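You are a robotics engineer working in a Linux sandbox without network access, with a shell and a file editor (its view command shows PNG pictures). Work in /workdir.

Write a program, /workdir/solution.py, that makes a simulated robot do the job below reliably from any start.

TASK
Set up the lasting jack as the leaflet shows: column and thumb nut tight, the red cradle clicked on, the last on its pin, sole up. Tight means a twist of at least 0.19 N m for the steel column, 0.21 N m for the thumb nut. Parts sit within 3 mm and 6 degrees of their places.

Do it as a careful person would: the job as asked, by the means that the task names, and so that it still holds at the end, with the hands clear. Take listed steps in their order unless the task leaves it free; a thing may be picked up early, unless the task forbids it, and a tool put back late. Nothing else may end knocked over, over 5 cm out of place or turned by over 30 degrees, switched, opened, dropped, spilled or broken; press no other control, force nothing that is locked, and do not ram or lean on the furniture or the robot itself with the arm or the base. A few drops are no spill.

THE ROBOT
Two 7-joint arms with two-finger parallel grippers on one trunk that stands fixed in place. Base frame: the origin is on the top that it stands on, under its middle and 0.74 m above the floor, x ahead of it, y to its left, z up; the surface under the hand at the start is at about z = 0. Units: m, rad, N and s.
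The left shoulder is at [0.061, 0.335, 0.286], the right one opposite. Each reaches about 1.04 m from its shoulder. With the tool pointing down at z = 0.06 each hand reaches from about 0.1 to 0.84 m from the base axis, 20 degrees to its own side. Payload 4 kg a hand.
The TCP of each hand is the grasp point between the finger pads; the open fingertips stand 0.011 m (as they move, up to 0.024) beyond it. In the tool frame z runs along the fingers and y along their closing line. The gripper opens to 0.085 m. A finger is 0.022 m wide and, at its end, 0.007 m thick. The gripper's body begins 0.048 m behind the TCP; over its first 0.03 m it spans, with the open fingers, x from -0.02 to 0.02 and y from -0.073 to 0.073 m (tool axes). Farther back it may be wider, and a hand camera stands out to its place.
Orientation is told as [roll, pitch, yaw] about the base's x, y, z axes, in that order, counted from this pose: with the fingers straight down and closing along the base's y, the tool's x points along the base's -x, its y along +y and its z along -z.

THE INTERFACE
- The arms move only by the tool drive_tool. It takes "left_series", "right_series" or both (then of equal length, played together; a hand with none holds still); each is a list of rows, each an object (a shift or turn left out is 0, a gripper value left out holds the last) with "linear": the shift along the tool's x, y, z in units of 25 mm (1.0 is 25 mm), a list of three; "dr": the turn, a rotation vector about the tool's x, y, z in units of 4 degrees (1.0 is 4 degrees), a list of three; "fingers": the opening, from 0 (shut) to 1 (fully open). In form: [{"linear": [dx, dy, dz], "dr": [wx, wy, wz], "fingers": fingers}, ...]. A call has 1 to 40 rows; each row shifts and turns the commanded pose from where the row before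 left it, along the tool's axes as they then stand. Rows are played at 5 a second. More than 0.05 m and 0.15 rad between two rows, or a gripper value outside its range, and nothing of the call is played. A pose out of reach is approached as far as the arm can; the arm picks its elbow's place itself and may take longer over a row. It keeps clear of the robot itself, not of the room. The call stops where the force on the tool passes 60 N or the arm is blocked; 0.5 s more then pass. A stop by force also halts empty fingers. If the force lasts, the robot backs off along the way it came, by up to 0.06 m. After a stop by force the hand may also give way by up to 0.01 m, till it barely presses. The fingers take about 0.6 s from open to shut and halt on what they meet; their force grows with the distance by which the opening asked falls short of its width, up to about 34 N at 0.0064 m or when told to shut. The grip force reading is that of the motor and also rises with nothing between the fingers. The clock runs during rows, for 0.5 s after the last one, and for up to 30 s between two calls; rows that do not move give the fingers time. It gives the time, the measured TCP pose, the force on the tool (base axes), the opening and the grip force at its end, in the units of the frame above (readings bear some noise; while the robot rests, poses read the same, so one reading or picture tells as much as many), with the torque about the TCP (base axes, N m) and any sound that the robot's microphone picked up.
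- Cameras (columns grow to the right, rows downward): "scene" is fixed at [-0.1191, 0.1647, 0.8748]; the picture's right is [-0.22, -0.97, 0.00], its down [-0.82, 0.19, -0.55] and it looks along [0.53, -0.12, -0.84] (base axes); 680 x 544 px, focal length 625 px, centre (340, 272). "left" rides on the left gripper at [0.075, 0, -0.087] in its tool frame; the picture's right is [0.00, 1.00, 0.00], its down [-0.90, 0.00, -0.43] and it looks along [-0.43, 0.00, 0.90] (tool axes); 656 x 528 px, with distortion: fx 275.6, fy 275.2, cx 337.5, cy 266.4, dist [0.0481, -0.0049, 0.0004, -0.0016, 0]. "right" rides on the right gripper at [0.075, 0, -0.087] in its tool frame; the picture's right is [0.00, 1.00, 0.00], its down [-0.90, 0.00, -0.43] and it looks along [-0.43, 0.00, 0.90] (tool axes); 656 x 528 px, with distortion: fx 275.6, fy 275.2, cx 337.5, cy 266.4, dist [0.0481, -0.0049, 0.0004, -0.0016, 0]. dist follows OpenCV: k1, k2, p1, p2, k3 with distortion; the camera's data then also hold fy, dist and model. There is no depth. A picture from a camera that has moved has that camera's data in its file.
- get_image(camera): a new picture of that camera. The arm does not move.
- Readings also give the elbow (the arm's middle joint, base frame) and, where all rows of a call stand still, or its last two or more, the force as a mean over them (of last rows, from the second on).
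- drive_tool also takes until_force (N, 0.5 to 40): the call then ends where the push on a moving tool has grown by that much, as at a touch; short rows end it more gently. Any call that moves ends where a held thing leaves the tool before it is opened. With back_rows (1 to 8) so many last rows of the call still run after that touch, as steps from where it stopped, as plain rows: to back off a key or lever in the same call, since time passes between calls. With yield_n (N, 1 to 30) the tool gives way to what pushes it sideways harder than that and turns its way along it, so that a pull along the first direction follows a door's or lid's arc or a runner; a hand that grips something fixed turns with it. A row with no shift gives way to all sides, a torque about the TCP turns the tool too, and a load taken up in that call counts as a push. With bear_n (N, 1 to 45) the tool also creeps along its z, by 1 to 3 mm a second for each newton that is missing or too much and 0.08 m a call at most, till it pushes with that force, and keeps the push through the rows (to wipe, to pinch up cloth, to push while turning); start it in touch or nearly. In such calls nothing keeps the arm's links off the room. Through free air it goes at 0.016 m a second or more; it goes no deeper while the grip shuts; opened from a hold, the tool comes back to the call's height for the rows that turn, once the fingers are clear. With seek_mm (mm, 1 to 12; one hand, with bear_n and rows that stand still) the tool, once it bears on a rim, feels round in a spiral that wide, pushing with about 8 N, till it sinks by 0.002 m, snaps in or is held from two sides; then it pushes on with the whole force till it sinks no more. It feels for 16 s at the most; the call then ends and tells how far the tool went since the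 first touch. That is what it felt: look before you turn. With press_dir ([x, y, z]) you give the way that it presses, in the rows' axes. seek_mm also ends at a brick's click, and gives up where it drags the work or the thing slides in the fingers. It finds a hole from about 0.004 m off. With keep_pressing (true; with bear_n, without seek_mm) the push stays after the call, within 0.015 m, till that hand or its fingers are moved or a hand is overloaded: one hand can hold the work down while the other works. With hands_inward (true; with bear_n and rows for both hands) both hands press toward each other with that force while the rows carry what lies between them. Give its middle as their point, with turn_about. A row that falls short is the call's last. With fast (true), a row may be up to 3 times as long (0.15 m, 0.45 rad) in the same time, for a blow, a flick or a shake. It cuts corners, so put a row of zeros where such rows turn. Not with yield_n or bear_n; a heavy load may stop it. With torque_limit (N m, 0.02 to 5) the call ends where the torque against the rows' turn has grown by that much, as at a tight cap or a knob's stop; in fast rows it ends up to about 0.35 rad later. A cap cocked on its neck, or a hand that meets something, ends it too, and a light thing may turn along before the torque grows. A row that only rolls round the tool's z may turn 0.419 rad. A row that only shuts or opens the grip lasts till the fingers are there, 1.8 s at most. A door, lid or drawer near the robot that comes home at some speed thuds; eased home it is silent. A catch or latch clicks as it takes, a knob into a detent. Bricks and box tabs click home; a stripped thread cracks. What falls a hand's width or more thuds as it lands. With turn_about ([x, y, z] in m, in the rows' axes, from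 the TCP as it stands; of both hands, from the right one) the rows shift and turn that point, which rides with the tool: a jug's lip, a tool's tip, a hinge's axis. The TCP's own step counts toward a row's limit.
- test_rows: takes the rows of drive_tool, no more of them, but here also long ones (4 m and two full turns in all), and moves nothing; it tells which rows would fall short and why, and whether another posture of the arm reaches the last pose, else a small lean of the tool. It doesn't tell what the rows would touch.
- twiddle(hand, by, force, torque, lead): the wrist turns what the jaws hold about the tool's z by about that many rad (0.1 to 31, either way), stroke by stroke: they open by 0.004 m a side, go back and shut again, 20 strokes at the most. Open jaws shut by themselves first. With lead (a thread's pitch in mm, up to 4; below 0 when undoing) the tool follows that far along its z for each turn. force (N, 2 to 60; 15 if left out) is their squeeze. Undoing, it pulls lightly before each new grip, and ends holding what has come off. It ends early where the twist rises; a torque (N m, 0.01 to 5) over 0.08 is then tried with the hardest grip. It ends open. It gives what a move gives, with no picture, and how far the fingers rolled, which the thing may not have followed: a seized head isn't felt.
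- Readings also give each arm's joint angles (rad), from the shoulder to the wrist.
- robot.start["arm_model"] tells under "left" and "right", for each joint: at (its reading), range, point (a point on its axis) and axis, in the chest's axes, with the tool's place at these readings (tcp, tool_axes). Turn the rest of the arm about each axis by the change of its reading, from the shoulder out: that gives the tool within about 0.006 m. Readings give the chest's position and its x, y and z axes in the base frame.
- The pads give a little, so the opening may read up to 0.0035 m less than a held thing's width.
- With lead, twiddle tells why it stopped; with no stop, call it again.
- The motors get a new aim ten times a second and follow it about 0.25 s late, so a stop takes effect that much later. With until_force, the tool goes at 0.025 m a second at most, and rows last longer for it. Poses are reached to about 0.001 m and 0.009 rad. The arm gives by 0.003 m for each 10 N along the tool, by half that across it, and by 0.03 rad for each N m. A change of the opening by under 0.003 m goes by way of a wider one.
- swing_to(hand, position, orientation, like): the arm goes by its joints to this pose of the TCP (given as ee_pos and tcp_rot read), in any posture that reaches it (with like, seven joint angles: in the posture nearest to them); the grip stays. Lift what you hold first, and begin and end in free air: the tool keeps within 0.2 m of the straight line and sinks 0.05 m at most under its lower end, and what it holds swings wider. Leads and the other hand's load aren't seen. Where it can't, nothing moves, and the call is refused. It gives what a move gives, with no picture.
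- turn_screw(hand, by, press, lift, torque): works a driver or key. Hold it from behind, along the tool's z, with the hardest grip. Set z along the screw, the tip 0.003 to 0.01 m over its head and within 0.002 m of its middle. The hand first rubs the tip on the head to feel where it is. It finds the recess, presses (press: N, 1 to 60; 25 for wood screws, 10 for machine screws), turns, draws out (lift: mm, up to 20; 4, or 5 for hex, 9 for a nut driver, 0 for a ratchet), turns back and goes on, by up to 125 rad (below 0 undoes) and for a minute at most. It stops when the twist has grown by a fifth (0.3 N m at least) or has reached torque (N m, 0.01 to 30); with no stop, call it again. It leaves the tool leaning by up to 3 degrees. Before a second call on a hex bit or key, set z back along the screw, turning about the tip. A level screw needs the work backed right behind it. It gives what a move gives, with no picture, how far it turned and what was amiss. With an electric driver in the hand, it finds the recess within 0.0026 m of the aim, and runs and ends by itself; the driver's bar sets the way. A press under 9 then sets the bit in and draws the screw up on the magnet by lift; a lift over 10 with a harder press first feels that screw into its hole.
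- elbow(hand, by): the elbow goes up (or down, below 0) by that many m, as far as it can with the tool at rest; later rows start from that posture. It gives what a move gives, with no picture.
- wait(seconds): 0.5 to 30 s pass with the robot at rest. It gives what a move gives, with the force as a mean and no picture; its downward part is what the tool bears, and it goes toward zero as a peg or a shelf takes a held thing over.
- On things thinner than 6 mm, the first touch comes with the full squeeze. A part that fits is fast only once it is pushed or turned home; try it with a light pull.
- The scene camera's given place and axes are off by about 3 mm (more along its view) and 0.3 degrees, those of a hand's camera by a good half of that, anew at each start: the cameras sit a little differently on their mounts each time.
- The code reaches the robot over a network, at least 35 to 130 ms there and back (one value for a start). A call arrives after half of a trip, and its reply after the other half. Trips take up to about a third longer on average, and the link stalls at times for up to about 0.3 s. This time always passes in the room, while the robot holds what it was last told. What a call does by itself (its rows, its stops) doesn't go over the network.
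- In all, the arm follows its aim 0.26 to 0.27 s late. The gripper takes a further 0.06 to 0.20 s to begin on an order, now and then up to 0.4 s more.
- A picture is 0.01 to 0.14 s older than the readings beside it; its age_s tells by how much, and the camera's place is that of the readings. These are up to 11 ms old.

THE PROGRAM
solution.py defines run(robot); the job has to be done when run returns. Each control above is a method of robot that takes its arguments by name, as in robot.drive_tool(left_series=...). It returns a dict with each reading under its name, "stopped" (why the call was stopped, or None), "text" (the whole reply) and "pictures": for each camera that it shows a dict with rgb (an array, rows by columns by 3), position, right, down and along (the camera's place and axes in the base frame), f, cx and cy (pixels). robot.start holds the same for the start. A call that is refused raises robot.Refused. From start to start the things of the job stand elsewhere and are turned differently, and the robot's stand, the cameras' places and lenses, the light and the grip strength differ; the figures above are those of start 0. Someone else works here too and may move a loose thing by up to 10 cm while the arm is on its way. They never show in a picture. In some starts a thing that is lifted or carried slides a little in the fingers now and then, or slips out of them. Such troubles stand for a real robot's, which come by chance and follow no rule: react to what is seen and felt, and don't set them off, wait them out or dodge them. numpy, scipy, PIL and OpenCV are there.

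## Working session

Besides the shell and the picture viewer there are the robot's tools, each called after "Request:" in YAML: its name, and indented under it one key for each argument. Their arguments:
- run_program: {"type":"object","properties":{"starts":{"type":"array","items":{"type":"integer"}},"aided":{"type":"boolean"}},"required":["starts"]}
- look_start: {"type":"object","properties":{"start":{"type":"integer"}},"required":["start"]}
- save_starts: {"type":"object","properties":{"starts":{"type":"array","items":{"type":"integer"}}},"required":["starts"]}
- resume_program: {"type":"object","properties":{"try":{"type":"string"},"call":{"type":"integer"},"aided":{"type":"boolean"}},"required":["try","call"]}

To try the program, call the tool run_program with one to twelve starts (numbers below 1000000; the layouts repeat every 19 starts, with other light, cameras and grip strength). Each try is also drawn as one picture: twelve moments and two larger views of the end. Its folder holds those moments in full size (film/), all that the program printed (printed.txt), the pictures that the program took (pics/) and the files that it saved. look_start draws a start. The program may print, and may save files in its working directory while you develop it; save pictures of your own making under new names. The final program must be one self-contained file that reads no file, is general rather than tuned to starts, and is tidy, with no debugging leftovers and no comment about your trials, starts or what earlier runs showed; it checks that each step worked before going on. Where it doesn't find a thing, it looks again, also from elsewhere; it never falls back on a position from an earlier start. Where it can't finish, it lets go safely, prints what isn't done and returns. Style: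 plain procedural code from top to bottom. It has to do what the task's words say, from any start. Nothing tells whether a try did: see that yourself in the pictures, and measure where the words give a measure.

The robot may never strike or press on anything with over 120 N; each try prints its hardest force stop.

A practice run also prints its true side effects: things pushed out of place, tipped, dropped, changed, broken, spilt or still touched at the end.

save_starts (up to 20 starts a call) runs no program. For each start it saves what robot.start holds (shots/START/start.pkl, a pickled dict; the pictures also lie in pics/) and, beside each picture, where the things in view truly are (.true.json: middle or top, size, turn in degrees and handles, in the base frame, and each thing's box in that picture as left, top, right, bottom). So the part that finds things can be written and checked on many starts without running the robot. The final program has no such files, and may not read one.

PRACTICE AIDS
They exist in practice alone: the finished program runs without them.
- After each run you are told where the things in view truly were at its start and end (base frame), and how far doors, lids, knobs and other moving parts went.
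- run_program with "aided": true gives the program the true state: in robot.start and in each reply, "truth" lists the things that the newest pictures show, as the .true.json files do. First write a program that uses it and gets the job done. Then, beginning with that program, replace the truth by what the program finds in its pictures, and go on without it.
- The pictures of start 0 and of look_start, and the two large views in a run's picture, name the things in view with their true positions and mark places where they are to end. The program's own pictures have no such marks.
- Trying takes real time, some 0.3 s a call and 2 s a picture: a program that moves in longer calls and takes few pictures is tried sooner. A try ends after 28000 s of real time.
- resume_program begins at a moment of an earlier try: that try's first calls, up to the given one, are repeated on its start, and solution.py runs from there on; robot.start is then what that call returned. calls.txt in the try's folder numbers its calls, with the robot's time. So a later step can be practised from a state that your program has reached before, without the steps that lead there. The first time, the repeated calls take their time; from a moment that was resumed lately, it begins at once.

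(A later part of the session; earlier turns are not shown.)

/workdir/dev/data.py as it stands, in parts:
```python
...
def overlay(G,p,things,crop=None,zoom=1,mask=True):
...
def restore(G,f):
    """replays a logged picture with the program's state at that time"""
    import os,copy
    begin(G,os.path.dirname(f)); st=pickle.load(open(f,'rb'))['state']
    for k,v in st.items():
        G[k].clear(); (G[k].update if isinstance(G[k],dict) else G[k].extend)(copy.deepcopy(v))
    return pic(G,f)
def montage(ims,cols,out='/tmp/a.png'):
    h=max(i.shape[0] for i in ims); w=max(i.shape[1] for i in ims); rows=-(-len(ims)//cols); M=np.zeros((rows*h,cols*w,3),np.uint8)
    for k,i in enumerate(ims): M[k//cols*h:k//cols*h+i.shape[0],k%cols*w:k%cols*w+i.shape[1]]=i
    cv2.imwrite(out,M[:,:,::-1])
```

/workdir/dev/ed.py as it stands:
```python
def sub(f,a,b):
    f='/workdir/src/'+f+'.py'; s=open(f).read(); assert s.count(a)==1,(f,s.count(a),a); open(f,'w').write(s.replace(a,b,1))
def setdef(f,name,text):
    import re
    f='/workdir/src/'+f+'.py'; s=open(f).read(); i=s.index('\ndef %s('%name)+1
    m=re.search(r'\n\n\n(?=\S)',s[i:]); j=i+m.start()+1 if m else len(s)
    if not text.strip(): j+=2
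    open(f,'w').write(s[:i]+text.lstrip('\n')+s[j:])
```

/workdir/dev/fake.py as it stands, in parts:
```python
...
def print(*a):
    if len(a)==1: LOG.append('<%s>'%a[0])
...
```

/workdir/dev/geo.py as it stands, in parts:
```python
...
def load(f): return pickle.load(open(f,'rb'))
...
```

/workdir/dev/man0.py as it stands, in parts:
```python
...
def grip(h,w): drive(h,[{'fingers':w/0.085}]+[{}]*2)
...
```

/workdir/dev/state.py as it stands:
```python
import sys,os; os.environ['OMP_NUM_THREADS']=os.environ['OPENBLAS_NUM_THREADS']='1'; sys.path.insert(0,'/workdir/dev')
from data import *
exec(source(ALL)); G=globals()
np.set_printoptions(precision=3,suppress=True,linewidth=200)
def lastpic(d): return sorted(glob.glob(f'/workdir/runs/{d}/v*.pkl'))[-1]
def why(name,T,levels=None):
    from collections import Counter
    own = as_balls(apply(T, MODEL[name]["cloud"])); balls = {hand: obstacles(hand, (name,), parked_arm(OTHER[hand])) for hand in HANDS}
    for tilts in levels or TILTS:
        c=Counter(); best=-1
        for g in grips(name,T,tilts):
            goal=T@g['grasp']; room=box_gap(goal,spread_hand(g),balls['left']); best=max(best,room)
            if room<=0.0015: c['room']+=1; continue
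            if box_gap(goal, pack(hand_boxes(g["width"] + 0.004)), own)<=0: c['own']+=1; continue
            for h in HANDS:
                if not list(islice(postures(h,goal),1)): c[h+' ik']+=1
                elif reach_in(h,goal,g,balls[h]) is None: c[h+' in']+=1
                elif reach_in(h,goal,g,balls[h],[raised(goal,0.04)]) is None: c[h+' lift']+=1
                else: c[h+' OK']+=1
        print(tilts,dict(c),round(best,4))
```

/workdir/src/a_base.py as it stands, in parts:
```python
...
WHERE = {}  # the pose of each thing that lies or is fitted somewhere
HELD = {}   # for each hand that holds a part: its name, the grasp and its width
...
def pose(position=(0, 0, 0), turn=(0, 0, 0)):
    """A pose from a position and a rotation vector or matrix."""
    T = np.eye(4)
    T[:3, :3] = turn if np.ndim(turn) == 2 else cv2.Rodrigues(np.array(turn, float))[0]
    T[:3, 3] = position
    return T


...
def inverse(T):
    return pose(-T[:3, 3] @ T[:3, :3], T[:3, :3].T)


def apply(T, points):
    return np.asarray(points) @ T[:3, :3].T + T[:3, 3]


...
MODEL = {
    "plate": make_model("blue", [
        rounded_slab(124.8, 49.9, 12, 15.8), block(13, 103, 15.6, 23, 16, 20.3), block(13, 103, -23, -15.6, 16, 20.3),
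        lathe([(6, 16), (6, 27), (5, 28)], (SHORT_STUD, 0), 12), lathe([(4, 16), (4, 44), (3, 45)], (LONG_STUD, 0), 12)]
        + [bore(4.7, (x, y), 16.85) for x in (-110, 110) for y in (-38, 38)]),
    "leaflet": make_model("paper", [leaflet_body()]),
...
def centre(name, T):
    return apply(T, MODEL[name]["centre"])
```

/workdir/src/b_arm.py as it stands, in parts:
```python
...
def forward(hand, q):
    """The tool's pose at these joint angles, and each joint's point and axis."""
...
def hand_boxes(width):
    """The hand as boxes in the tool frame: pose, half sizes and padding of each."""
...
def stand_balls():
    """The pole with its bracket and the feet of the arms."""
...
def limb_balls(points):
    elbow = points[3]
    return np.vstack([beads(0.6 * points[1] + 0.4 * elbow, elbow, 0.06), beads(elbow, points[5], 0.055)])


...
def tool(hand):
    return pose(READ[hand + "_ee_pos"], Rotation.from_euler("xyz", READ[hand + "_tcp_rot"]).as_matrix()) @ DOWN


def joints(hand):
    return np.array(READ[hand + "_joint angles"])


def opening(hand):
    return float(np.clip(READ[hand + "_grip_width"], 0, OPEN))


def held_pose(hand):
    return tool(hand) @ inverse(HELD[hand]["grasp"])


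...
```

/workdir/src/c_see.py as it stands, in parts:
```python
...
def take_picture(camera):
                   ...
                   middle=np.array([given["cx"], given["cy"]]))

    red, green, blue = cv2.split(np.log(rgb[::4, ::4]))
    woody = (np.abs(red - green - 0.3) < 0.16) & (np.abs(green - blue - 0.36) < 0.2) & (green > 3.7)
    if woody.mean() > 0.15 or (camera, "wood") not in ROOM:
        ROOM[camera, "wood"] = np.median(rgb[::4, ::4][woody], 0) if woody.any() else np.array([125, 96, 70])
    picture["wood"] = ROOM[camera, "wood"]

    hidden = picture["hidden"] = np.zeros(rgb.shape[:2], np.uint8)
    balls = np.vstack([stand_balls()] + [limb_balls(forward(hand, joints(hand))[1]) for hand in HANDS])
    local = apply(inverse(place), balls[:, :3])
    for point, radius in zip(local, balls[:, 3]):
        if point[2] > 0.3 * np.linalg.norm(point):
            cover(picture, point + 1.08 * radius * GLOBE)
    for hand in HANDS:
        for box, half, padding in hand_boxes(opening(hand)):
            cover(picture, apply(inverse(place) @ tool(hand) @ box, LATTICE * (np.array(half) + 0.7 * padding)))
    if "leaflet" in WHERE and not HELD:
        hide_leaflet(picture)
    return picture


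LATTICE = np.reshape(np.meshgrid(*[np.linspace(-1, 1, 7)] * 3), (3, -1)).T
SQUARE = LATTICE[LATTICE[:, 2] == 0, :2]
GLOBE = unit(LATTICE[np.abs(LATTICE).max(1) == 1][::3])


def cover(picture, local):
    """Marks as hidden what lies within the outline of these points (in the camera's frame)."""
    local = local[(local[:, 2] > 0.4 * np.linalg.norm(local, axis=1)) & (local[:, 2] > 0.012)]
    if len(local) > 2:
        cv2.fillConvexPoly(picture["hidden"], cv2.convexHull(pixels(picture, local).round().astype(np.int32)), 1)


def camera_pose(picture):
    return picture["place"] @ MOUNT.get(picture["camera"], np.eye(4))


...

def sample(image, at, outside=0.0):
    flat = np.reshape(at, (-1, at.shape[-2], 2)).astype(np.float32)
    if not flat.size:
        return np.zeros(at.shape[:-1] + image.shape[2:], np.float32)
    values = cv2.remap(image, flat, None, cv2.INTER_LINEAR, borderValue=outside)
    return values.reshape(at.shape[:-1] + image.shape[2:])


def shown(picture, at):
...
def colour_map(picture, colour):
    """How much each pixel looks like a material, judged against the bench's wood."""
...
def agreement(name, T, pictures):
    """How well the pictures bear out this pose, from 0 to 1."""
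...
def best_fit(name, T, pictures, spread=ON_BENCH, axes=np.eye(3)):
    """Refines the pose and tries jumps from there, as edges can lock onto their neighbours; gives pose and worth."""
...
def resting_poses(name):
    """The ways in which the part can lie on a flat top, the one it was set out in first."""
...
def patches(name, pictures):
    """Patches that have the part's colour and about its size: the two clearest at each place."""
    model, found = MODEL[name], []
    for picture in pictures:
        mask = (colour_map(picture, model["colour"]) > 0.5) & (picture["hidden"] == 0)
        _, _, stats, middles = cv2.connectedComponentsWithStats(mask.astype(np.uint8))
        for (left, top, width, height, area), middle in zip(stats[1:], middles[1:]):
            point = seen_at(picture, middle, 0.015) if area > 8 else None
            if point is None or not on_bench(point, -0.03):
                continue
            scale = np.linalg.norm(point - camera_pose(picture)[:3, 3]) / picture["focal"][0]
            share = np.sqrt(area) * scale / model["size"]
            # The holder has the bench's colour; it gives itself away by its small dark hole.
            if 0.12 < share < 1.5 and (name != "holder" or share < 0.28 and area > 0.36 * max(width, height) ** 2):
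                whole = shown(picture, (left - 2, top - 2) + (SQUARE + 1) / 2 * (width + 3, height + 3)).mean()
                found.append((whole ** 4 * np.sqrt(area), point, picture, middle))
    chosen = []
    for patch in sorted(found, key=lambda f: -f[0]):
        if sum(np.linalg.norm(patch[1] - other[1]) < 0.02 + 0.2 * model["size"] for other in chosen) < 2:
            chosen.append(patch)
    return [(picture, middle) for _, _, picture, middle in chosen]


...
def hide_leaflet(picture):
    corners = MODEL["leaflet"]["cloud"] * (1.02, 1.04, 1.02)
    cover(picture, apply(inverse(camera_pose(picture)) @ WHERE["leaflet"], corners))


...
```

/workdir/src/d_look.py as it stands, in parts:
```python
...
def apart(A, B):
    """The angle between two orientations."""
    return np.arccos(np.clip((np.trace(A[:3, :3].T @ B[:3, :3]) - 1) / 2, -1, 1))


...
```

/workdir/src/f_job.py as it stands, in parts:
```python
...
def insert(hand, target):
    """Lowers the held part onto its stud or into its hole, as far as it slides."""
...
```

```bash
cd /workdir; grep -n "PIC\|^< find nut\|^> search\|pick_up.*nut" runs/025_start19/log.txt | sed -n 18,50p | cut -c1-150
```

```text
121:      PIC v016
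184:      PIC v017
198:      PIC v018
215:      PIC v019
232:      PIC v020
245:      PIC v021
262:      PIC v022
269:      PIC v023
287:      PIC v024
297:      PIC v025
313:      PIC v026
328:      PIC v027
333:> pick_up right nut [117.9 -22.0 0.0] tilt 0.0 yaw -0.0 
338:      PIC v028
350:< pick_up nut missing [] cpu 0.4
360:> search nut 
366:      PIC v029
367:< find nut [237.1 47.3 7.2] tilt 46.7 yaw 123.4 0.72 | err [3.2 2.5 4.4] true tilt 180 yaw 125.0 cpu 0.9
374:      PIC v030
375:< find nut [236.6 39.1 0.0] tilt 0.0 yaw -0.0 0.68 | err [-0.4 0.1 0.0] true tilt 180 yaw 125.0 cpu 2.1
451:> pick_up right nut [238.1 41.3 -4.0] tilt 8.5 yaw -0.3 
456:      PIC v031
468:< pick_up nut missing [] cpu 0.3
476:      PIC v032
497:> search nut 
504:      PIC v033
505:< find nut [509.3 233.0 7.2] tilt 46.7 yaw -86.6 0.38 | err [149.1 179.5 -30.6] true tilt 180 yaw 30.0 cpu 1.5
512:      PIC v034
513:< find nut [671.4 82.7 0.0] tilt 0.0 yaw -0.0 0.63 | err [310.4 22.7 -35.0] true tilt 180 yaw 30.0 cpu 2.8
658:      PIC v035
801:      PIC v036
944:      PIC v037
950:      PIC v038
```

```bash
cd /workdir; cat > /tmp/t.py <<'E'
exec(open('/workdir/dev/state.py').read())
d='/workdir/runs/025_start19/'
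P=[restore(G,d+'v%03d.pkl'%k) for k in (29,30,31)]
up=restore(G,d+'v028.pkl'); Tup=WHERE['nut']
rests=resting_poses('nut'); print([np.round(r[2,2],2) for r in rests])
ims=[]
for r in rests:
    if abs(r[2,2])<0.9: continue
    T=pose((0.2366,0.0391,0))@r
    T,w=best_fit('nut',T,P[:2]); print(r[2,2],w,[round(float(agreement('nut',T,[p])),2) for p in P],T[:3,3])
    ims+=[overlay(G,p,[('nut',T)],300) for p in P]+[overlay(G,up,[('nut',Tup)],300)]
montage(ims,4)
E
python /tmp/t.py
```

```text
[np.float64(1.0), np.float64(-1.0), np.float64(0.69), np.float64(0.0)]
1.0 0.6773898436068196 [0.65, 0.7, 0.69] [0.237 0.039 0.   ]
-1.0 0.6628470537716501 [0.66, 0.67, 0.64] [0.237 0.039 0.018]
```

View /tmp/a.png

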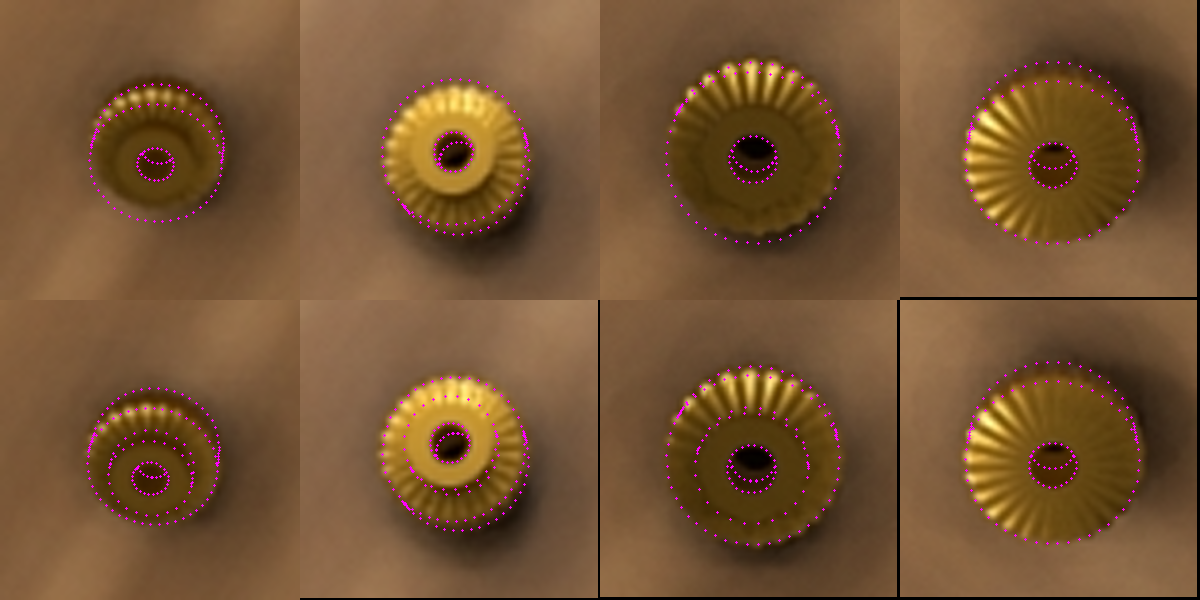

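```bash
cd /workdir; cat dev/falls.py | head -30; python dev/falls.py 022 023 025 2>&1 | cut -c1-170 | tail -45; sed -n 476,520p runs/025_start19/log.txt | grep -v "get_i\|drive [lr]2 \|TEXT" | cut -c1-170
```

```text
exec(open('/workdir/dev/state.py').read())
from scipy.spatial import cKDTree
for d in sorted(sum((glob.glob(f'/workdir/runs/{a}_start*') for a in sys.argv[1:]),[])):
    L=open(d+'/log.txt').read().split('\n'); pend=None; lastp=None
    for i,l in enumerate(L):
        m=re.search(r' p\[(\S+) (\S+) (\S+)\]',l)
        if m and l.startswith('   #'): lastp=np.array(m.groups(),float)
        m=re.search(r'!! fit TROUBLE the (\w+) slipped',l)
        if m: pend=(m.group(1),lastp,L[i-1].split()[1])
        if pend and l.startswith('< search '+pend[0]):
            v=[x for x in L[i:] if 'PIC v' in x]
            n=pend[0]; out=''
            if v:
                restore(G,d+'/'+v[0].split()[-1]+'.pkl')
                if n in WHERE:
                    U=WHERE[n]; t=cKDTree(apply(U,MODEL[n]['cloud'])); D={o:t.query(apply(T,MODEL[o]['cloud']))[0].min() for o,T in WHERE.items() if o!=n}
                    S=stand_balls(); D['stand']=(t.query(S[:,:3])[0]-S[:,3]).min(); o=min(D,key=D.get); out='%s %.0f'%(o,D[o]*1000)
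            print(d[-11:],n,'in',pend[2],'hand',pend[1].round(),l.split(n)[1][:48],out); pend=None
    m=re.search(r'leaflet \[(\S+) (\S+) \S+\] tilt \S+ yaw (\S+)','\n'.join(L))
023_start11 column in pick_up hand [257. 303. 110.] [258.2 300.6 0.0] tilt 0.0 yaw -0.0 | err [0.2 - plate 60
023_start11 spacer in travel hand [186.   5.  82.] [152.4 10.3 0.0] tilt 0.0 yaw -0.0 | err [0.4 0. plate 75
023_start12 spacer in insert hand [290.  12.  64.] [290.0 12.1 25.7] tilt 0.0 yaw -90.0 | err [-0.0 slide 1
023_start13 last in pass_over hand [870.  16. 180.] [876.5 8.4 0.0] tilt 0.0 yaw -139.8 | err [-0.0  holder 102
023_start18 cradle in put_down hand [836. -45. 109.] [826.6 -38.8 11.0] tilt 90.0 yaw 136.8 | err [0. leaflet 204
023_start18 last in pass_over hand [ 217. -101.  163.] [175.2 -139.7 0.0] tilt 0.0 yaw -54.6 | err [-0. holder 78
023_start18 last in pass_over hand [  25. -124.  337.] [1.4 -198.0 32.4] tilt 108.8 yaw -20.6 | err [-0 stand 42
023_start18 last in pick_up hand [ -39. -220.  113.] [-4.6 -181.5 32.4] tilt 108.8 yaw -25.6 | err [0 stand 54
023_start18 last in pick_up hand [  26. -216.  147.] [41.2 -180.8 32.5] tilt 111.4 yaw -44.7 | err [- stand 40
/023_start7 pin in travel hand [539.  53. 182.] [711.8 -90.2 12.4] tilt 90.0 yaw 72.2 | err [0.0 
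/023_start8 cradle in pick_up hand [ 220. -125.   67.] [220.0 -126.0 -0.0] tilt 0.0 yaw -67.3 | err [0. plate 80
025_start16 slide in pick_up hand [ 308. -123.  144.] [354.5 -119.6 -0.0] tilt 0.0 yaw 4.5 | err [-0.5 cradle 47
025_start16 spacer in travel hand [377.  32. 191.] [457.1 34.9 -0.0] tilt 0.0 yaw -0.0 | err [0.1 - nut 47
025_start19 nut in travel hand [332.  59. 116.] [238.1 41.3 -4.0] tilt 8.5 yaw -0.3 | err [0.4 1 plate 72
025_start19 nut in screw_down hand [362.  60.  72.] [361.2 60.0 33.7] tilt 0.0 yaw 180.0 | err [0.2  spacer 0
025_start24 column in travel hand [240. 175. 138.] [320.9 157.6 15.9] tilt 89.7 yaw 170.1 | err [0. plate 15
      PIC v032
  fit nut 0.53 moved [0.0 -0.1 -0.9] 2.3  | err [-0.3 -0.4 -5.6] true tilt 172 yaw 124.0
< check_grasp part moved in tool axes [0.0 0.0 0.0] [0.0 0.0 0.0] | err [-0.3 -0.3 -4.8] true tilt 172 yaw 124.0 -> [361.7 59.7 85.2] tilt 0.1 yaw 0.2 cpu 0.2
   #262 854.7 drive r5 p[362.5 59.7 81.8] r[-0.4 0.1 -135.3] F[0.0, 0.4, -1.0] T[0.01, -0.05, -0.02] w31.2 g44 {'until_force': 6}  
   #263 856.1 drive r4 p[361.4 59.7 81.9] r[0.1 0.0 -134.8] F[-0.8, -0.5, -0.5] T[0.02, 0.02, 0.01] w31.2 g45 {'until_force': 6}  
   #264 857.5 drive r4 p[362.5 60.4 82.4] r[0.1 0.0 -134.8] F[0.7, 0.3, -1.0] T[-0.02, -0.01, 0.02] w31.2 g45 {'until_force': 6}  
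   #265 858.8 drive r4 p[360.8 59.4 80.9] r[0.2 0.5 -135.3] F[-0.4, -0.7, -0.6] T[0.04, 0.03, 0.0] w31.2 g45 {'until_force': 6}  
   #266 860.2 drive r4 p[361.8 59.6 82.5] r[0.1 0.0 -135.3] F[-0.3, -0.3, -1.7] T[0.0, 0.01, 0.0] w31.2 g44 {'until_force': 6}  
   #267 862.2 drive r7 p[362.5 59.9 71.8] r[-0.4 0.3 -134.8] F[1.0, 2.5, -1.1] T[0.08, -0.04, -0.02] w31.2 g44 {'until_force': 4}  
< insert off seat [0.7 4.0 7.8] cpu 0.3
> screw_down 1.57 
   #268 863.8 drive r4 p[362.1 59.3 71.0] r[0.1 0.2 -134.8] F[0.0, -0.2, -0.2] T[0.01, 0.01, -0.06] w46.2 g0   
   #269 865.2 drive r4 p[362.4 59.3 72.2] r[-0.3 -0.1 -134.8] F[-0.4, -0.7, 1.0] T[0.01, -0.04, 0.0] w46.2 g0   
   #270 867.8 drive r7 p[361.6 59.9 72.1] r[0.1 -0.4 135.1] F[-0.7, -0.4, 2.2] T[-0.04, 0.05, -0.01] w17.4 g45 {'torque_limit': 0.25}  
!! screw_down TROUBLE the nut slipped out of the fingers
!! fit TROUBLE the nut slipped out of the fingers
> free_hands  
   #271 869.1 drive r3 p[361.7 59.9 71.1] r[0.1 -0.4 135.0] F[0.2, 1.0, -0.6] T[0.04, -0.02, -0.01] w30.8 g0   
   #272 871.8 drive r10 p[362.0 59.9 199.2] r[0.1 -0.4 135.0] F[-0.7, -0.1, 0.1] T[0.01, -0.02, -0.01] w30.8 g0   
< free_hands  cpu 0.1
> fit =========== nut 
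> search nut 
   #273 873.6 drive r3 p[362.0 59.9 199.1] r[0.1 -0.4 135.0] F[-0.2, 0.1, 0.4] T[0.02, 0.02, -0.01] w85.1 g0   
   #274 876.5 swing r p[345.9 34.0 169.4] r[10.4 0.6 124.8] F[-0.3, -0.2, -0.2] T[0.02, 0.01, -0.02] w85.1 g0   
   #275 878.9 swing r p[353.7 73.5 227.9] r[-0.1 0.2 119.9] F[-1.2, 0.2, 0.0] T[-0.01, 0.01, -0.02] w85.1 g0   
      PIC v033
< find nut [509.3 233.0 7.2] tilt 46.7 yaw -86.6 0.38 | err [149.1 179.5 -30.6] true tilt 180 yaw 30.0 cpu 1.5
< on_its_way nut 0.69 off seat [0.4 -0.7 0.4] | err [0.7 -0.4 -0.7] true tilt 180 yaw 30.0 cpu 0.0
   #278 888.8 swing r p[318.1 64.9 213.3] r[13.5 -3.9 -92.4] F[-0.2, -0.3, 0.4] T[-0.01, 0.0, 0.02] w85.1 g0   
   #279 896.0 swing r p[279.0 73.7 210.3] r[-22.6 -12.3 62.3] F[0.2, 0.5, 0.3] T[0.0, 0.0, 0.03] w85.1 g0   
      PIC v034
< find nut [671.4 82.7 0.0] tilt 0.0 yaw -0.0 0.63 | err [310.4 22.7 -35.0] true tilt 180 yaw 30.0 cpu 2.8
< on_its_way nut 0.64 off seat [0.3 -1.3 0.2] | err [0.6 -0.2 -1.3] true tilt 180 yaw 30.0 cpu 0.1
  fit nut 0.65 moved [-0.4 0.2 -0.0] 0.0  | err [0.2 0.0 -1.3] true tilt 180 yaw 30.0
  fit nut 0.66 moved [-0.3 0.4 -4.2] 2.0  | err [0.3 0.2 -5.5] true tilt 180 yaw 30.0
< search nut[361.2 60.0 33.7] tilt 0.0 yaw 180.0 | err [0.2 0.0 -1.3] true tilt 180 yaw 30.0 cpu 5.6
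> take_in_place nut 
   #282 906.2 swing r p[486.1 -77.4 440.1] r[33.2 -6.0 -66.7] F[-0.5, 0.2, 0.5] T[0.0, 0.03, 0.0] w85.1 g0   
   #283 910.6 swing r p[467.8 -328.6 700.6] r[0.0 59.8 179.9] F[0.6, 0.2, 0.3] T[0.02, 0.01, -0.02] w85.1 g0   
```

```bash
cd /workdir; cat > /tmp/t.py <<'E'
exec(open('/workdir/dev/state.py').read())
d='/workdir/runs/025_start19/'
P=[restore(G,d+'v%03d.pkl'%k) for k in (33,34)]
T=pose((0.6714,0.0827,0))
print(WHERE['leaflet'][:3,3], [agreement('nut',T,[p]) for p in P])
montage([overlay(G,p,[('nut',T),('leaflet',WHERE['leaflet'])]) for p in P]+[overlay(G,p,[('nut',T)],400) for p in P],2)
E
python /tmp/t.py
```

```text
[ 0.413 -0.281  0.   ] [0.0, np.float64(0.6263629294193575)]
```

View /tmp/a.png

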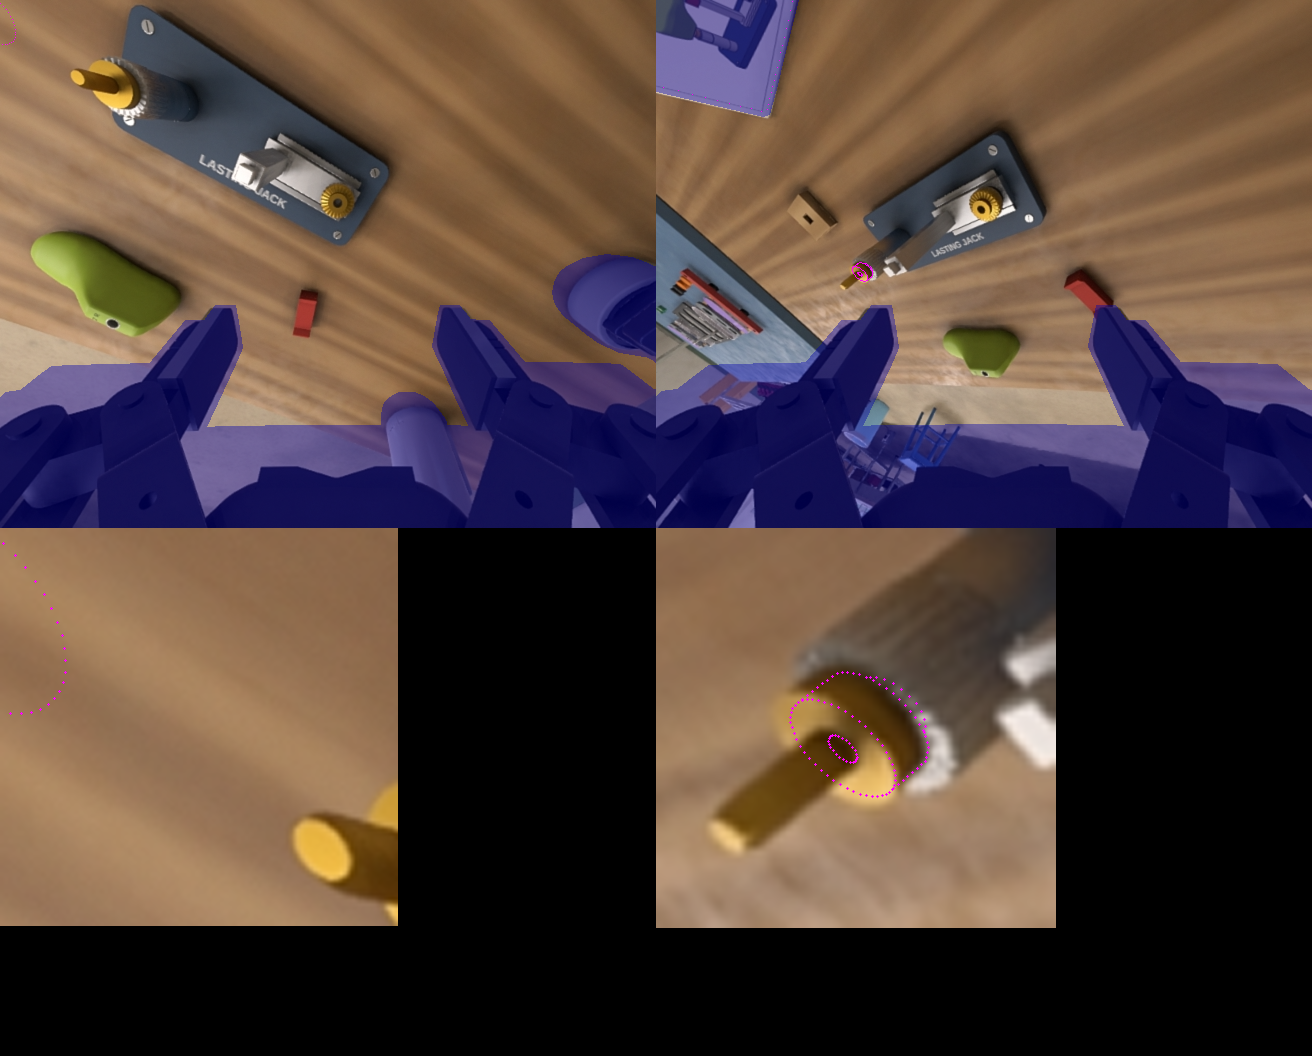

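```bash
cd /workdir; cp -r src /tmp/src_v4; cat > /tmp/e.py <<'E'
import sys; sys.path.insert(0,'/workdir/dev')
from ed import *
setdef('c_see','sample','''
def sample(image, at, outside=0.0):
    shape = at.shape[:-1] + image.shape[2:]
    if not at.size:
        return np.zeros(shape, np.float32)
    flat = np.reshape(at, (-1, at.shape[-2], 2)).astype(np.float32)
    return cv2.remap(image, flat, None, cv2.INTER_LINEAR, borderValue=outside).reshape(shape)
''')
sub('c_see','''    hidden = picture["hidden"] = np.zeros(rgb.shape[:2], np.uint8)
    balls = np.vstack([stand_balls()] + [limb_balls(forward(hand, joints(hand))[1]) for hand in HANDS])
    local = apply(inverse(place), balls[:, :3])
    for point, radius in zip(local, balls[:, 3]):
        if point[2] > 0.3 * np.linalg.norm(point):
            cover(picture, point + 1.08 * radius * GLOBE)
    for hand in HANDS:
        for box, half, padding in hand_boxes(opening(hand)):
            cover(picture, apply(inverse(place) @ tool(hand) @ box, LATTICE * (np.array(half) + 0.7 * padding)))
    if "leaflet" in WHERE and not HELD:
        hide_leaflet(picture)
    return picture
''','''    picture["hidden"] = np.zeros(rgb.shape[:2], np.uint8)
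    hide_robot(picture)
    if "leaflet" in WHERE and not HELD:
        hide_leaflet(picture)
    return picture


def hide_robot(picture):
    """Marks the robot in the picture, except where it is only the background of a brightly coloured load."""
    view = inverse(picture["place"])
    loads = [centre(grip["name"], held_pose(hand)) for hand, grip in HELD.items()
             if MODEL[grip["name"]]["colour"] not in ("steel", "black")]
    depth = np.linalg.norm(apply(view, loads[0])) + 0.02 if loads else np.inf
    balls = np.vstack([stand_balls()] + [limb_balls(forward(hand, joints(hand))[1]) for hand in HANDS])
    pieces = [point + 1.08 * radius * GLOBE for point, radius in zip(apply(view, balls[:, :3]), balls[:, 3])
              if point[2] > 0.3 * np.linalg.norm(point)]
    pieces += [apply(view @ tool(hand) @ box, LATTICE * (np.array(half) + 0.7 * padding))
               for hand in HANDS for box, half, padding in hand_boxes(opening(hand))]
    for piece in pieces:
        cover(picture, piece[np.linalg.norm(piece, axis=1) < depth])
''')
sub('c_see','''        mask = (colour_map(picture, model["colour"]) > 0.5) & (picture["hidden"] == 0)
''','''        screened = dict(picture, hidden=picture["hidden"].copy())
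        for other, T in WHERE.items():
            for box, half in MODEL[other]["boxes"] if MODEL[other]["colour"] == model["colour"] and other != name else []:
                cover(screened, apply(inverse(camera_pose(picture)) @ T @ box, LATTICE * half))
        mask = (colour_map(picture, model["colour"]) > 0.5) & (screened["hidden"] == 0)
''')
E
python /tmp/e.py; cat > /tmp/t.py <<'E'
exec(open('/workdir/dev/state.py').read())
import os
ims=[]
for d in sorted(glob.glob('/workdir/runs/02[35]_start*')):
    L=open(d+'/log.txt').read().split('\n')
    for i,l in enumerate(L):
        if l.startswith('> check_grasp') and l.split()[3]=='last' and 'PIC' in L[i-1]:
            f1=L[i-1].split()[-1]; f2=[x for x in L[i:i+8] if 'PIC' in x][0].split()[-1]
            a=restore(G,d+'/'+f1+'.pkl'); b=restore(G,d+'/'+f2+'.pkl'); h=l.split()[2]
            if h not in HELD: continue
            before=held_pose(h); axes=tool(h)[:3,:3]; spread=(0.005, 0.002, 0.005, 0.08, 0.1, 0.05)
            t=b['truth']; t=t['things'] if isinstance(t,dict) else t; t=[x for x in t if 'last' in x['name']][0]
            V=MODEL['last']['vertices']; mid=(V.max(0)+V.min(0))/2
            out=[]
            for sw in (0,0.25,-0.25,0.5,-0.5):
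                T,w=best_fit('last',tool(h) @ pose(turn=(0, sw, 0)) @ inverse(HELD[h]["grasp"]),[b,a],spread,axes)
                out.append('%.2f(%.2f %.2f) %2.0fd %2.0fmm'%(w,agreement('last',T,[b]),agreement('last',T,[a]),np.degrees(apart(T,before)),1000*np.linalg.norm(apply(T,mid)-t['centre'])))
            print(d[-7:],' | '.join(out),flush=True)
E
timeout 560 python /tmp/t.py
```

```text
start10 0.76(0.67 0.85)  1d  1mm | 0.76(0.67 0.85)  3d  2mm | 0.75(0.68 0.82)  2d  0mm | 0.76(0.66 0.85)  3d  2mm | 0.76(0.66 0.85)  1d  1mm
start10 0.76(0.78 0.74)  3d  1mm | 0.77(0.78 0.74)  3d  1mm | 0.77(0.77 0.74)  3d  1mm | 0.33(0.36 0.26) 29d 25mm | 0.37(0.18 0.62) 45d 47mm
start11 0.64(0.51 0.86)  3d  1mm | 0.61(0.46 0.85)  2d  2mm | 0.60(0.45 0.86)  3d  2mm | 0.64(0.51 0.86)  3d  1mm | 0.65(0.51 0.81)  2d  2mm
start11 0.80(0.77 0.82)  1d  1mm | 0.80(0.77 0.83)  1d  1mm | 0.77(0.79 0.77)  1d  2mm | 0.80(0.77 0.83)  1d  1mm | 0.65(0.67 0.62)  6d  3mm
start12 0.60(0.43 0.89)  1d  1mm | 0.57(0.40 0.85)  3d  2mm | 0.59(0.42 0.89)  1d  1mm | 0.53(0.27 0.67) 17d 10mm | 0.53(0.42 0.68)  9d  4mm
start12 0.40(0.34 0.43)  5d 12mm | 0.38(0.38 0.39) 18d 21mm | 0.37(0.43 0.35) 13d 13mm | 0.61(0.43 0.70) 15d  3mm | 0.37(0.42 0.35) 26d 21mm
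start12 0.83(0.65 0.86)  3d  1mm | 0.83(0.58 0.87)  6d  2mm | 0.74(0.70 0.75)  5d  1mm | 0.26(0.30 0.24) 32d 22mm | 0.30(0.63 0.25) 22d 18mm
start12 0.69(0.73 0.47)  1d  2mm | 0.65(0.64 0.71)  1d  1mm | 0.66(0.64 0.74)  1d  1mm | 0.37(0.38 0.24) 22d 22mm | 0.44(0.45 0.41) 16d 14mm
start13 0.69(0.61 0.86)  1d  1mm | 0.67(0.59 0.87)  1d  1mm | 0.67(0.60 0.85)  2d  1mm | 0.35(0.07 0.54) 17d 15mm | 0.66(0.57 0.84)  4d  2mm
start13 0.71(0.74 0.69)  4d  1mm | 0.72(0.75 0.70)  4d  1mm | 0.71(0.74 0.70)  4d  1mm | 0.39(0.41 0.36) 32d 23mm | 0.69(0.80 0.64)  3d  1mm
start14 0.27(0.41 0.24)  8d 46mm | 0.39(0.39 0.38) 28d 29mm | 0.24(0.45 0.17) 16d 51mm | 0.38(0.40 0.37) 33d 23mm | 0.25(0.41 0.17) 30d 51mm
start14 0.81(0.85 0.64)  4d  1mm | 0.82(0.83 0.77)  6d  0mm | 0.69(0.73 0.56)  6d  7mm | 0.35(0.34 0.38) 27d 17mm | 0.66(0.71 0.50)  7d  8mm
start15 0.74(0.65 0.87)  1d  1mm | 0.74(0.66 0.87)  2d  0mm | 0.73(0.64 0.87)  2d  1mm | 0.51(0.51 0.52) 19d 10mm | 0.71(0.65 0.81)  3d  1mm
start15 0.75(0.81 0.73)  3d  1mm | 0.75(0.79 0.73)  3d  1mm | 0.75(0.80 0.73)  4d  1mm | 0.75(0.78 0.73)  3d  1mm | 0.40(0.37 0.41) 27d 29mm
start17 0.62(0.46 0.90)  1d  0mm | 0.55(0.37 0.82)  5d  5mm | 0.65(0.47 0.90)  1d  0mm | 0.52(0.31 0.68) 14d  9mm | 0.59(0.40 0.91)  1d  1mm
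start17 0.78(0.78 0.79)  2d  1mm | 0.79(0.78 0.79)  2d  1mm | 0.78(0.77 0.78)  1d  1mm | 0.56(0.67 0.49)  9d  5mm | 0.47(0.53 0.41) 22d  8mm
start18 0.77(0.72 0.86)  6d  1mm | 0.40(0.48 0.25) 14d 16mm | 0.78(0.75 0.85)  6d  1mm | 0.32(0.35 0.26) 29d 27mm | 0.28(0.28 0.26) 34d 19mm
start18 0.76(0.74 0.78)  2d  1mm | 0.39(0.45 0.26) 14d 14mm | 0.68(0.87 0.51)  7d  3mm | 0.31(0.35 0.23) 26d 20mm | 0.36(0.52 0.27) 26d 11mm
_start8 0.71(0.59 0.83)  1d  0mm | 0.71(0.59 0.84)  1d  1mm | 0.70(0.56 0.83)  1d  0mm | 0.71(0.58 0.84)  1d  0mm | 0.51(0.52 0.50) 13d 15mm
_start8 0.79(0.77 0.85)  2d  1mm | 0.73(0.75 0.67)  3d  1mm | 0.80(0.78 0.85)  3d  1mm | 0.31(0.32 0.28) 31d 18mm | 0.20(0.12 0.38) 32d 25mm
start16 0.70(0.60 0.80)  3d  1mm | 0.71(0.60 0.81)  2d  1mm | 0.71(0.57 0.85)  3d  1mm | 0.71(0.59 0.81)  2d  1mm | 0.72(0.58 0.85)  3d  1mm
start16 0.69(0.73 0.60)  2d  2mm | 0.71(0.75 0.60)  3d  2mm | 0.70(0.74 0.61)  4d  2mm | 0.33(0.32 0.35) 25d 23mm | 0.67(0.70 0.60)  2d  2mm
start20 0.65(0.47 0.89)  1d  1mm | 0.62(0.44 0.89)  1d  1mm | 0.61(0.44 0.88)  1d  1mm | 0.61(0.44 0.89)  1d  1mm | 0.65(0.49 0.89)  1d  1mm
start20 0.80(0.81 0.80)  2d  1mm | 0.80(0.81 0.80)  2d  1mm | 0.80(0.82 0.80)  2d  1mm | 0.41(0.48 0.32) 27d 27mm | 0.48(0.57 0.42) 19d  7mm
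start22 0.51(0.34 0.82)  1d  1mm | 0.51(0.30 0.84)  2d  2mm | 0.52(0.33 0.84)  1d  2mm | 0.53(0.25 0.76)  8d  9mm | 0.53(0.34 0.84)  1d  1mm
start25 0.71(0.55 0.86)  2d  2mm | 0.71(0.57 0.86)  2d  2mm | 0.70(0.55 0.84)  1d  2mm | 0.61(0.49 0.76)  5d  1mm | 0.68(0.55 0.80)  6d  2mm
start25 0.78(0.76 0.84)  2d  2mm | 0.49(0.51 0.43) 12d 12mm | 0.30(0.24 0.48) 15d 15mm | 0.37(0.38 0.33) 25d 24mm | 0.28(0.19 0.45) 36d 33mm
start26 0.75(0.71 0.79)  3d  1mm | 0.74(0.71 0.78)  3d  1mm | 0.76(0.65 0.87)  5d  2mm | 0.56(0.57 0.54)  9d  4mm | 0.71(0.67 0.74)  3d  1mm
start26 0.64(0.56 0.81)  4d  1mm | 0.74(0.75 0.72)  3d  1mm | 0.64(0.56 0.81)  4d  1mm | 0.26(0.23 0.33) 31d 30mm | 0.31(0.22 0.47) 31d 26mm
start31 0.66(0.49 0.92)  1d  1mm | 0.59(0.42 0.88)  1d  1mm | 0.66(0.51 0.88)  2d  2mm | 0.56(0.34 0.73)  9d 11mm | 0.65(0.49 0.91)  1d  1mm
start31 0.82(0.81 0.82)  1d  1mm | 0.75(0.76 0.75)  2d  1mm | 0.82(0.81 0.82)  1d  1mm | 0.61(0.72 0.53) 11d  6mm | 0.82(0.81 0.82)  1d  1mm
start33 0.74(0.66 0.80)  2d  0mm | 0.72(0.58 0.88)  1d  2mm | 0.77(0.66 0.87)  3d  2mm | 0.31(0.35 0.22) 29d 10mm | 0.76(0.66 0.87)  3d  2mm
start33 0.73(0.81 0.56)  3d  2mm | 0.71(0.78 0.57)  4d  2mm | 0.74(0.82 0.56)  3d  2mm | 0.28(0.27 0.32) 28d 26mm | 0.25(0.17 0.38) 32d 25mm
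start35 0.66(0.54 0.78)  1d  1mm | 0.66(0.53 0.78)  1d  1mm | 0.62(0.40 0.85)  5d  1mm | 0.45(0.38 0.53) 14d  4mm | 0.66(0.54 0.77)  1d  1mm
start35 0.72(0.78 0.59)  2d  1mm | 0.72(0.78 0.59)  2d  1mm | 0.71(0.76 0.60)  3d  1mm | 0.34(0.34 0.34) 26d 24mm | 0.27(0.20 0.40) 27d 25mm
start37 0.73(0.59 0.87)  2d  1mm | 0.72(0.61 0.84)  1d  2mm | 0.72(0.57 0.88)  1d  1mm | 0.29(0.31 0.26) 27d 10mm | 0.72(0.57 0.88)  2d  1mm
start37 0.77(0.77 0.76)  3d  2mm | 0.74(0.75 0.72)  3d  1mm | 0.76(0.77 0.75)  3d  2mm | 0.35(0.39 0.27) 28d 28mm | 0.29(0.20 0.45) 31d 28mm
```

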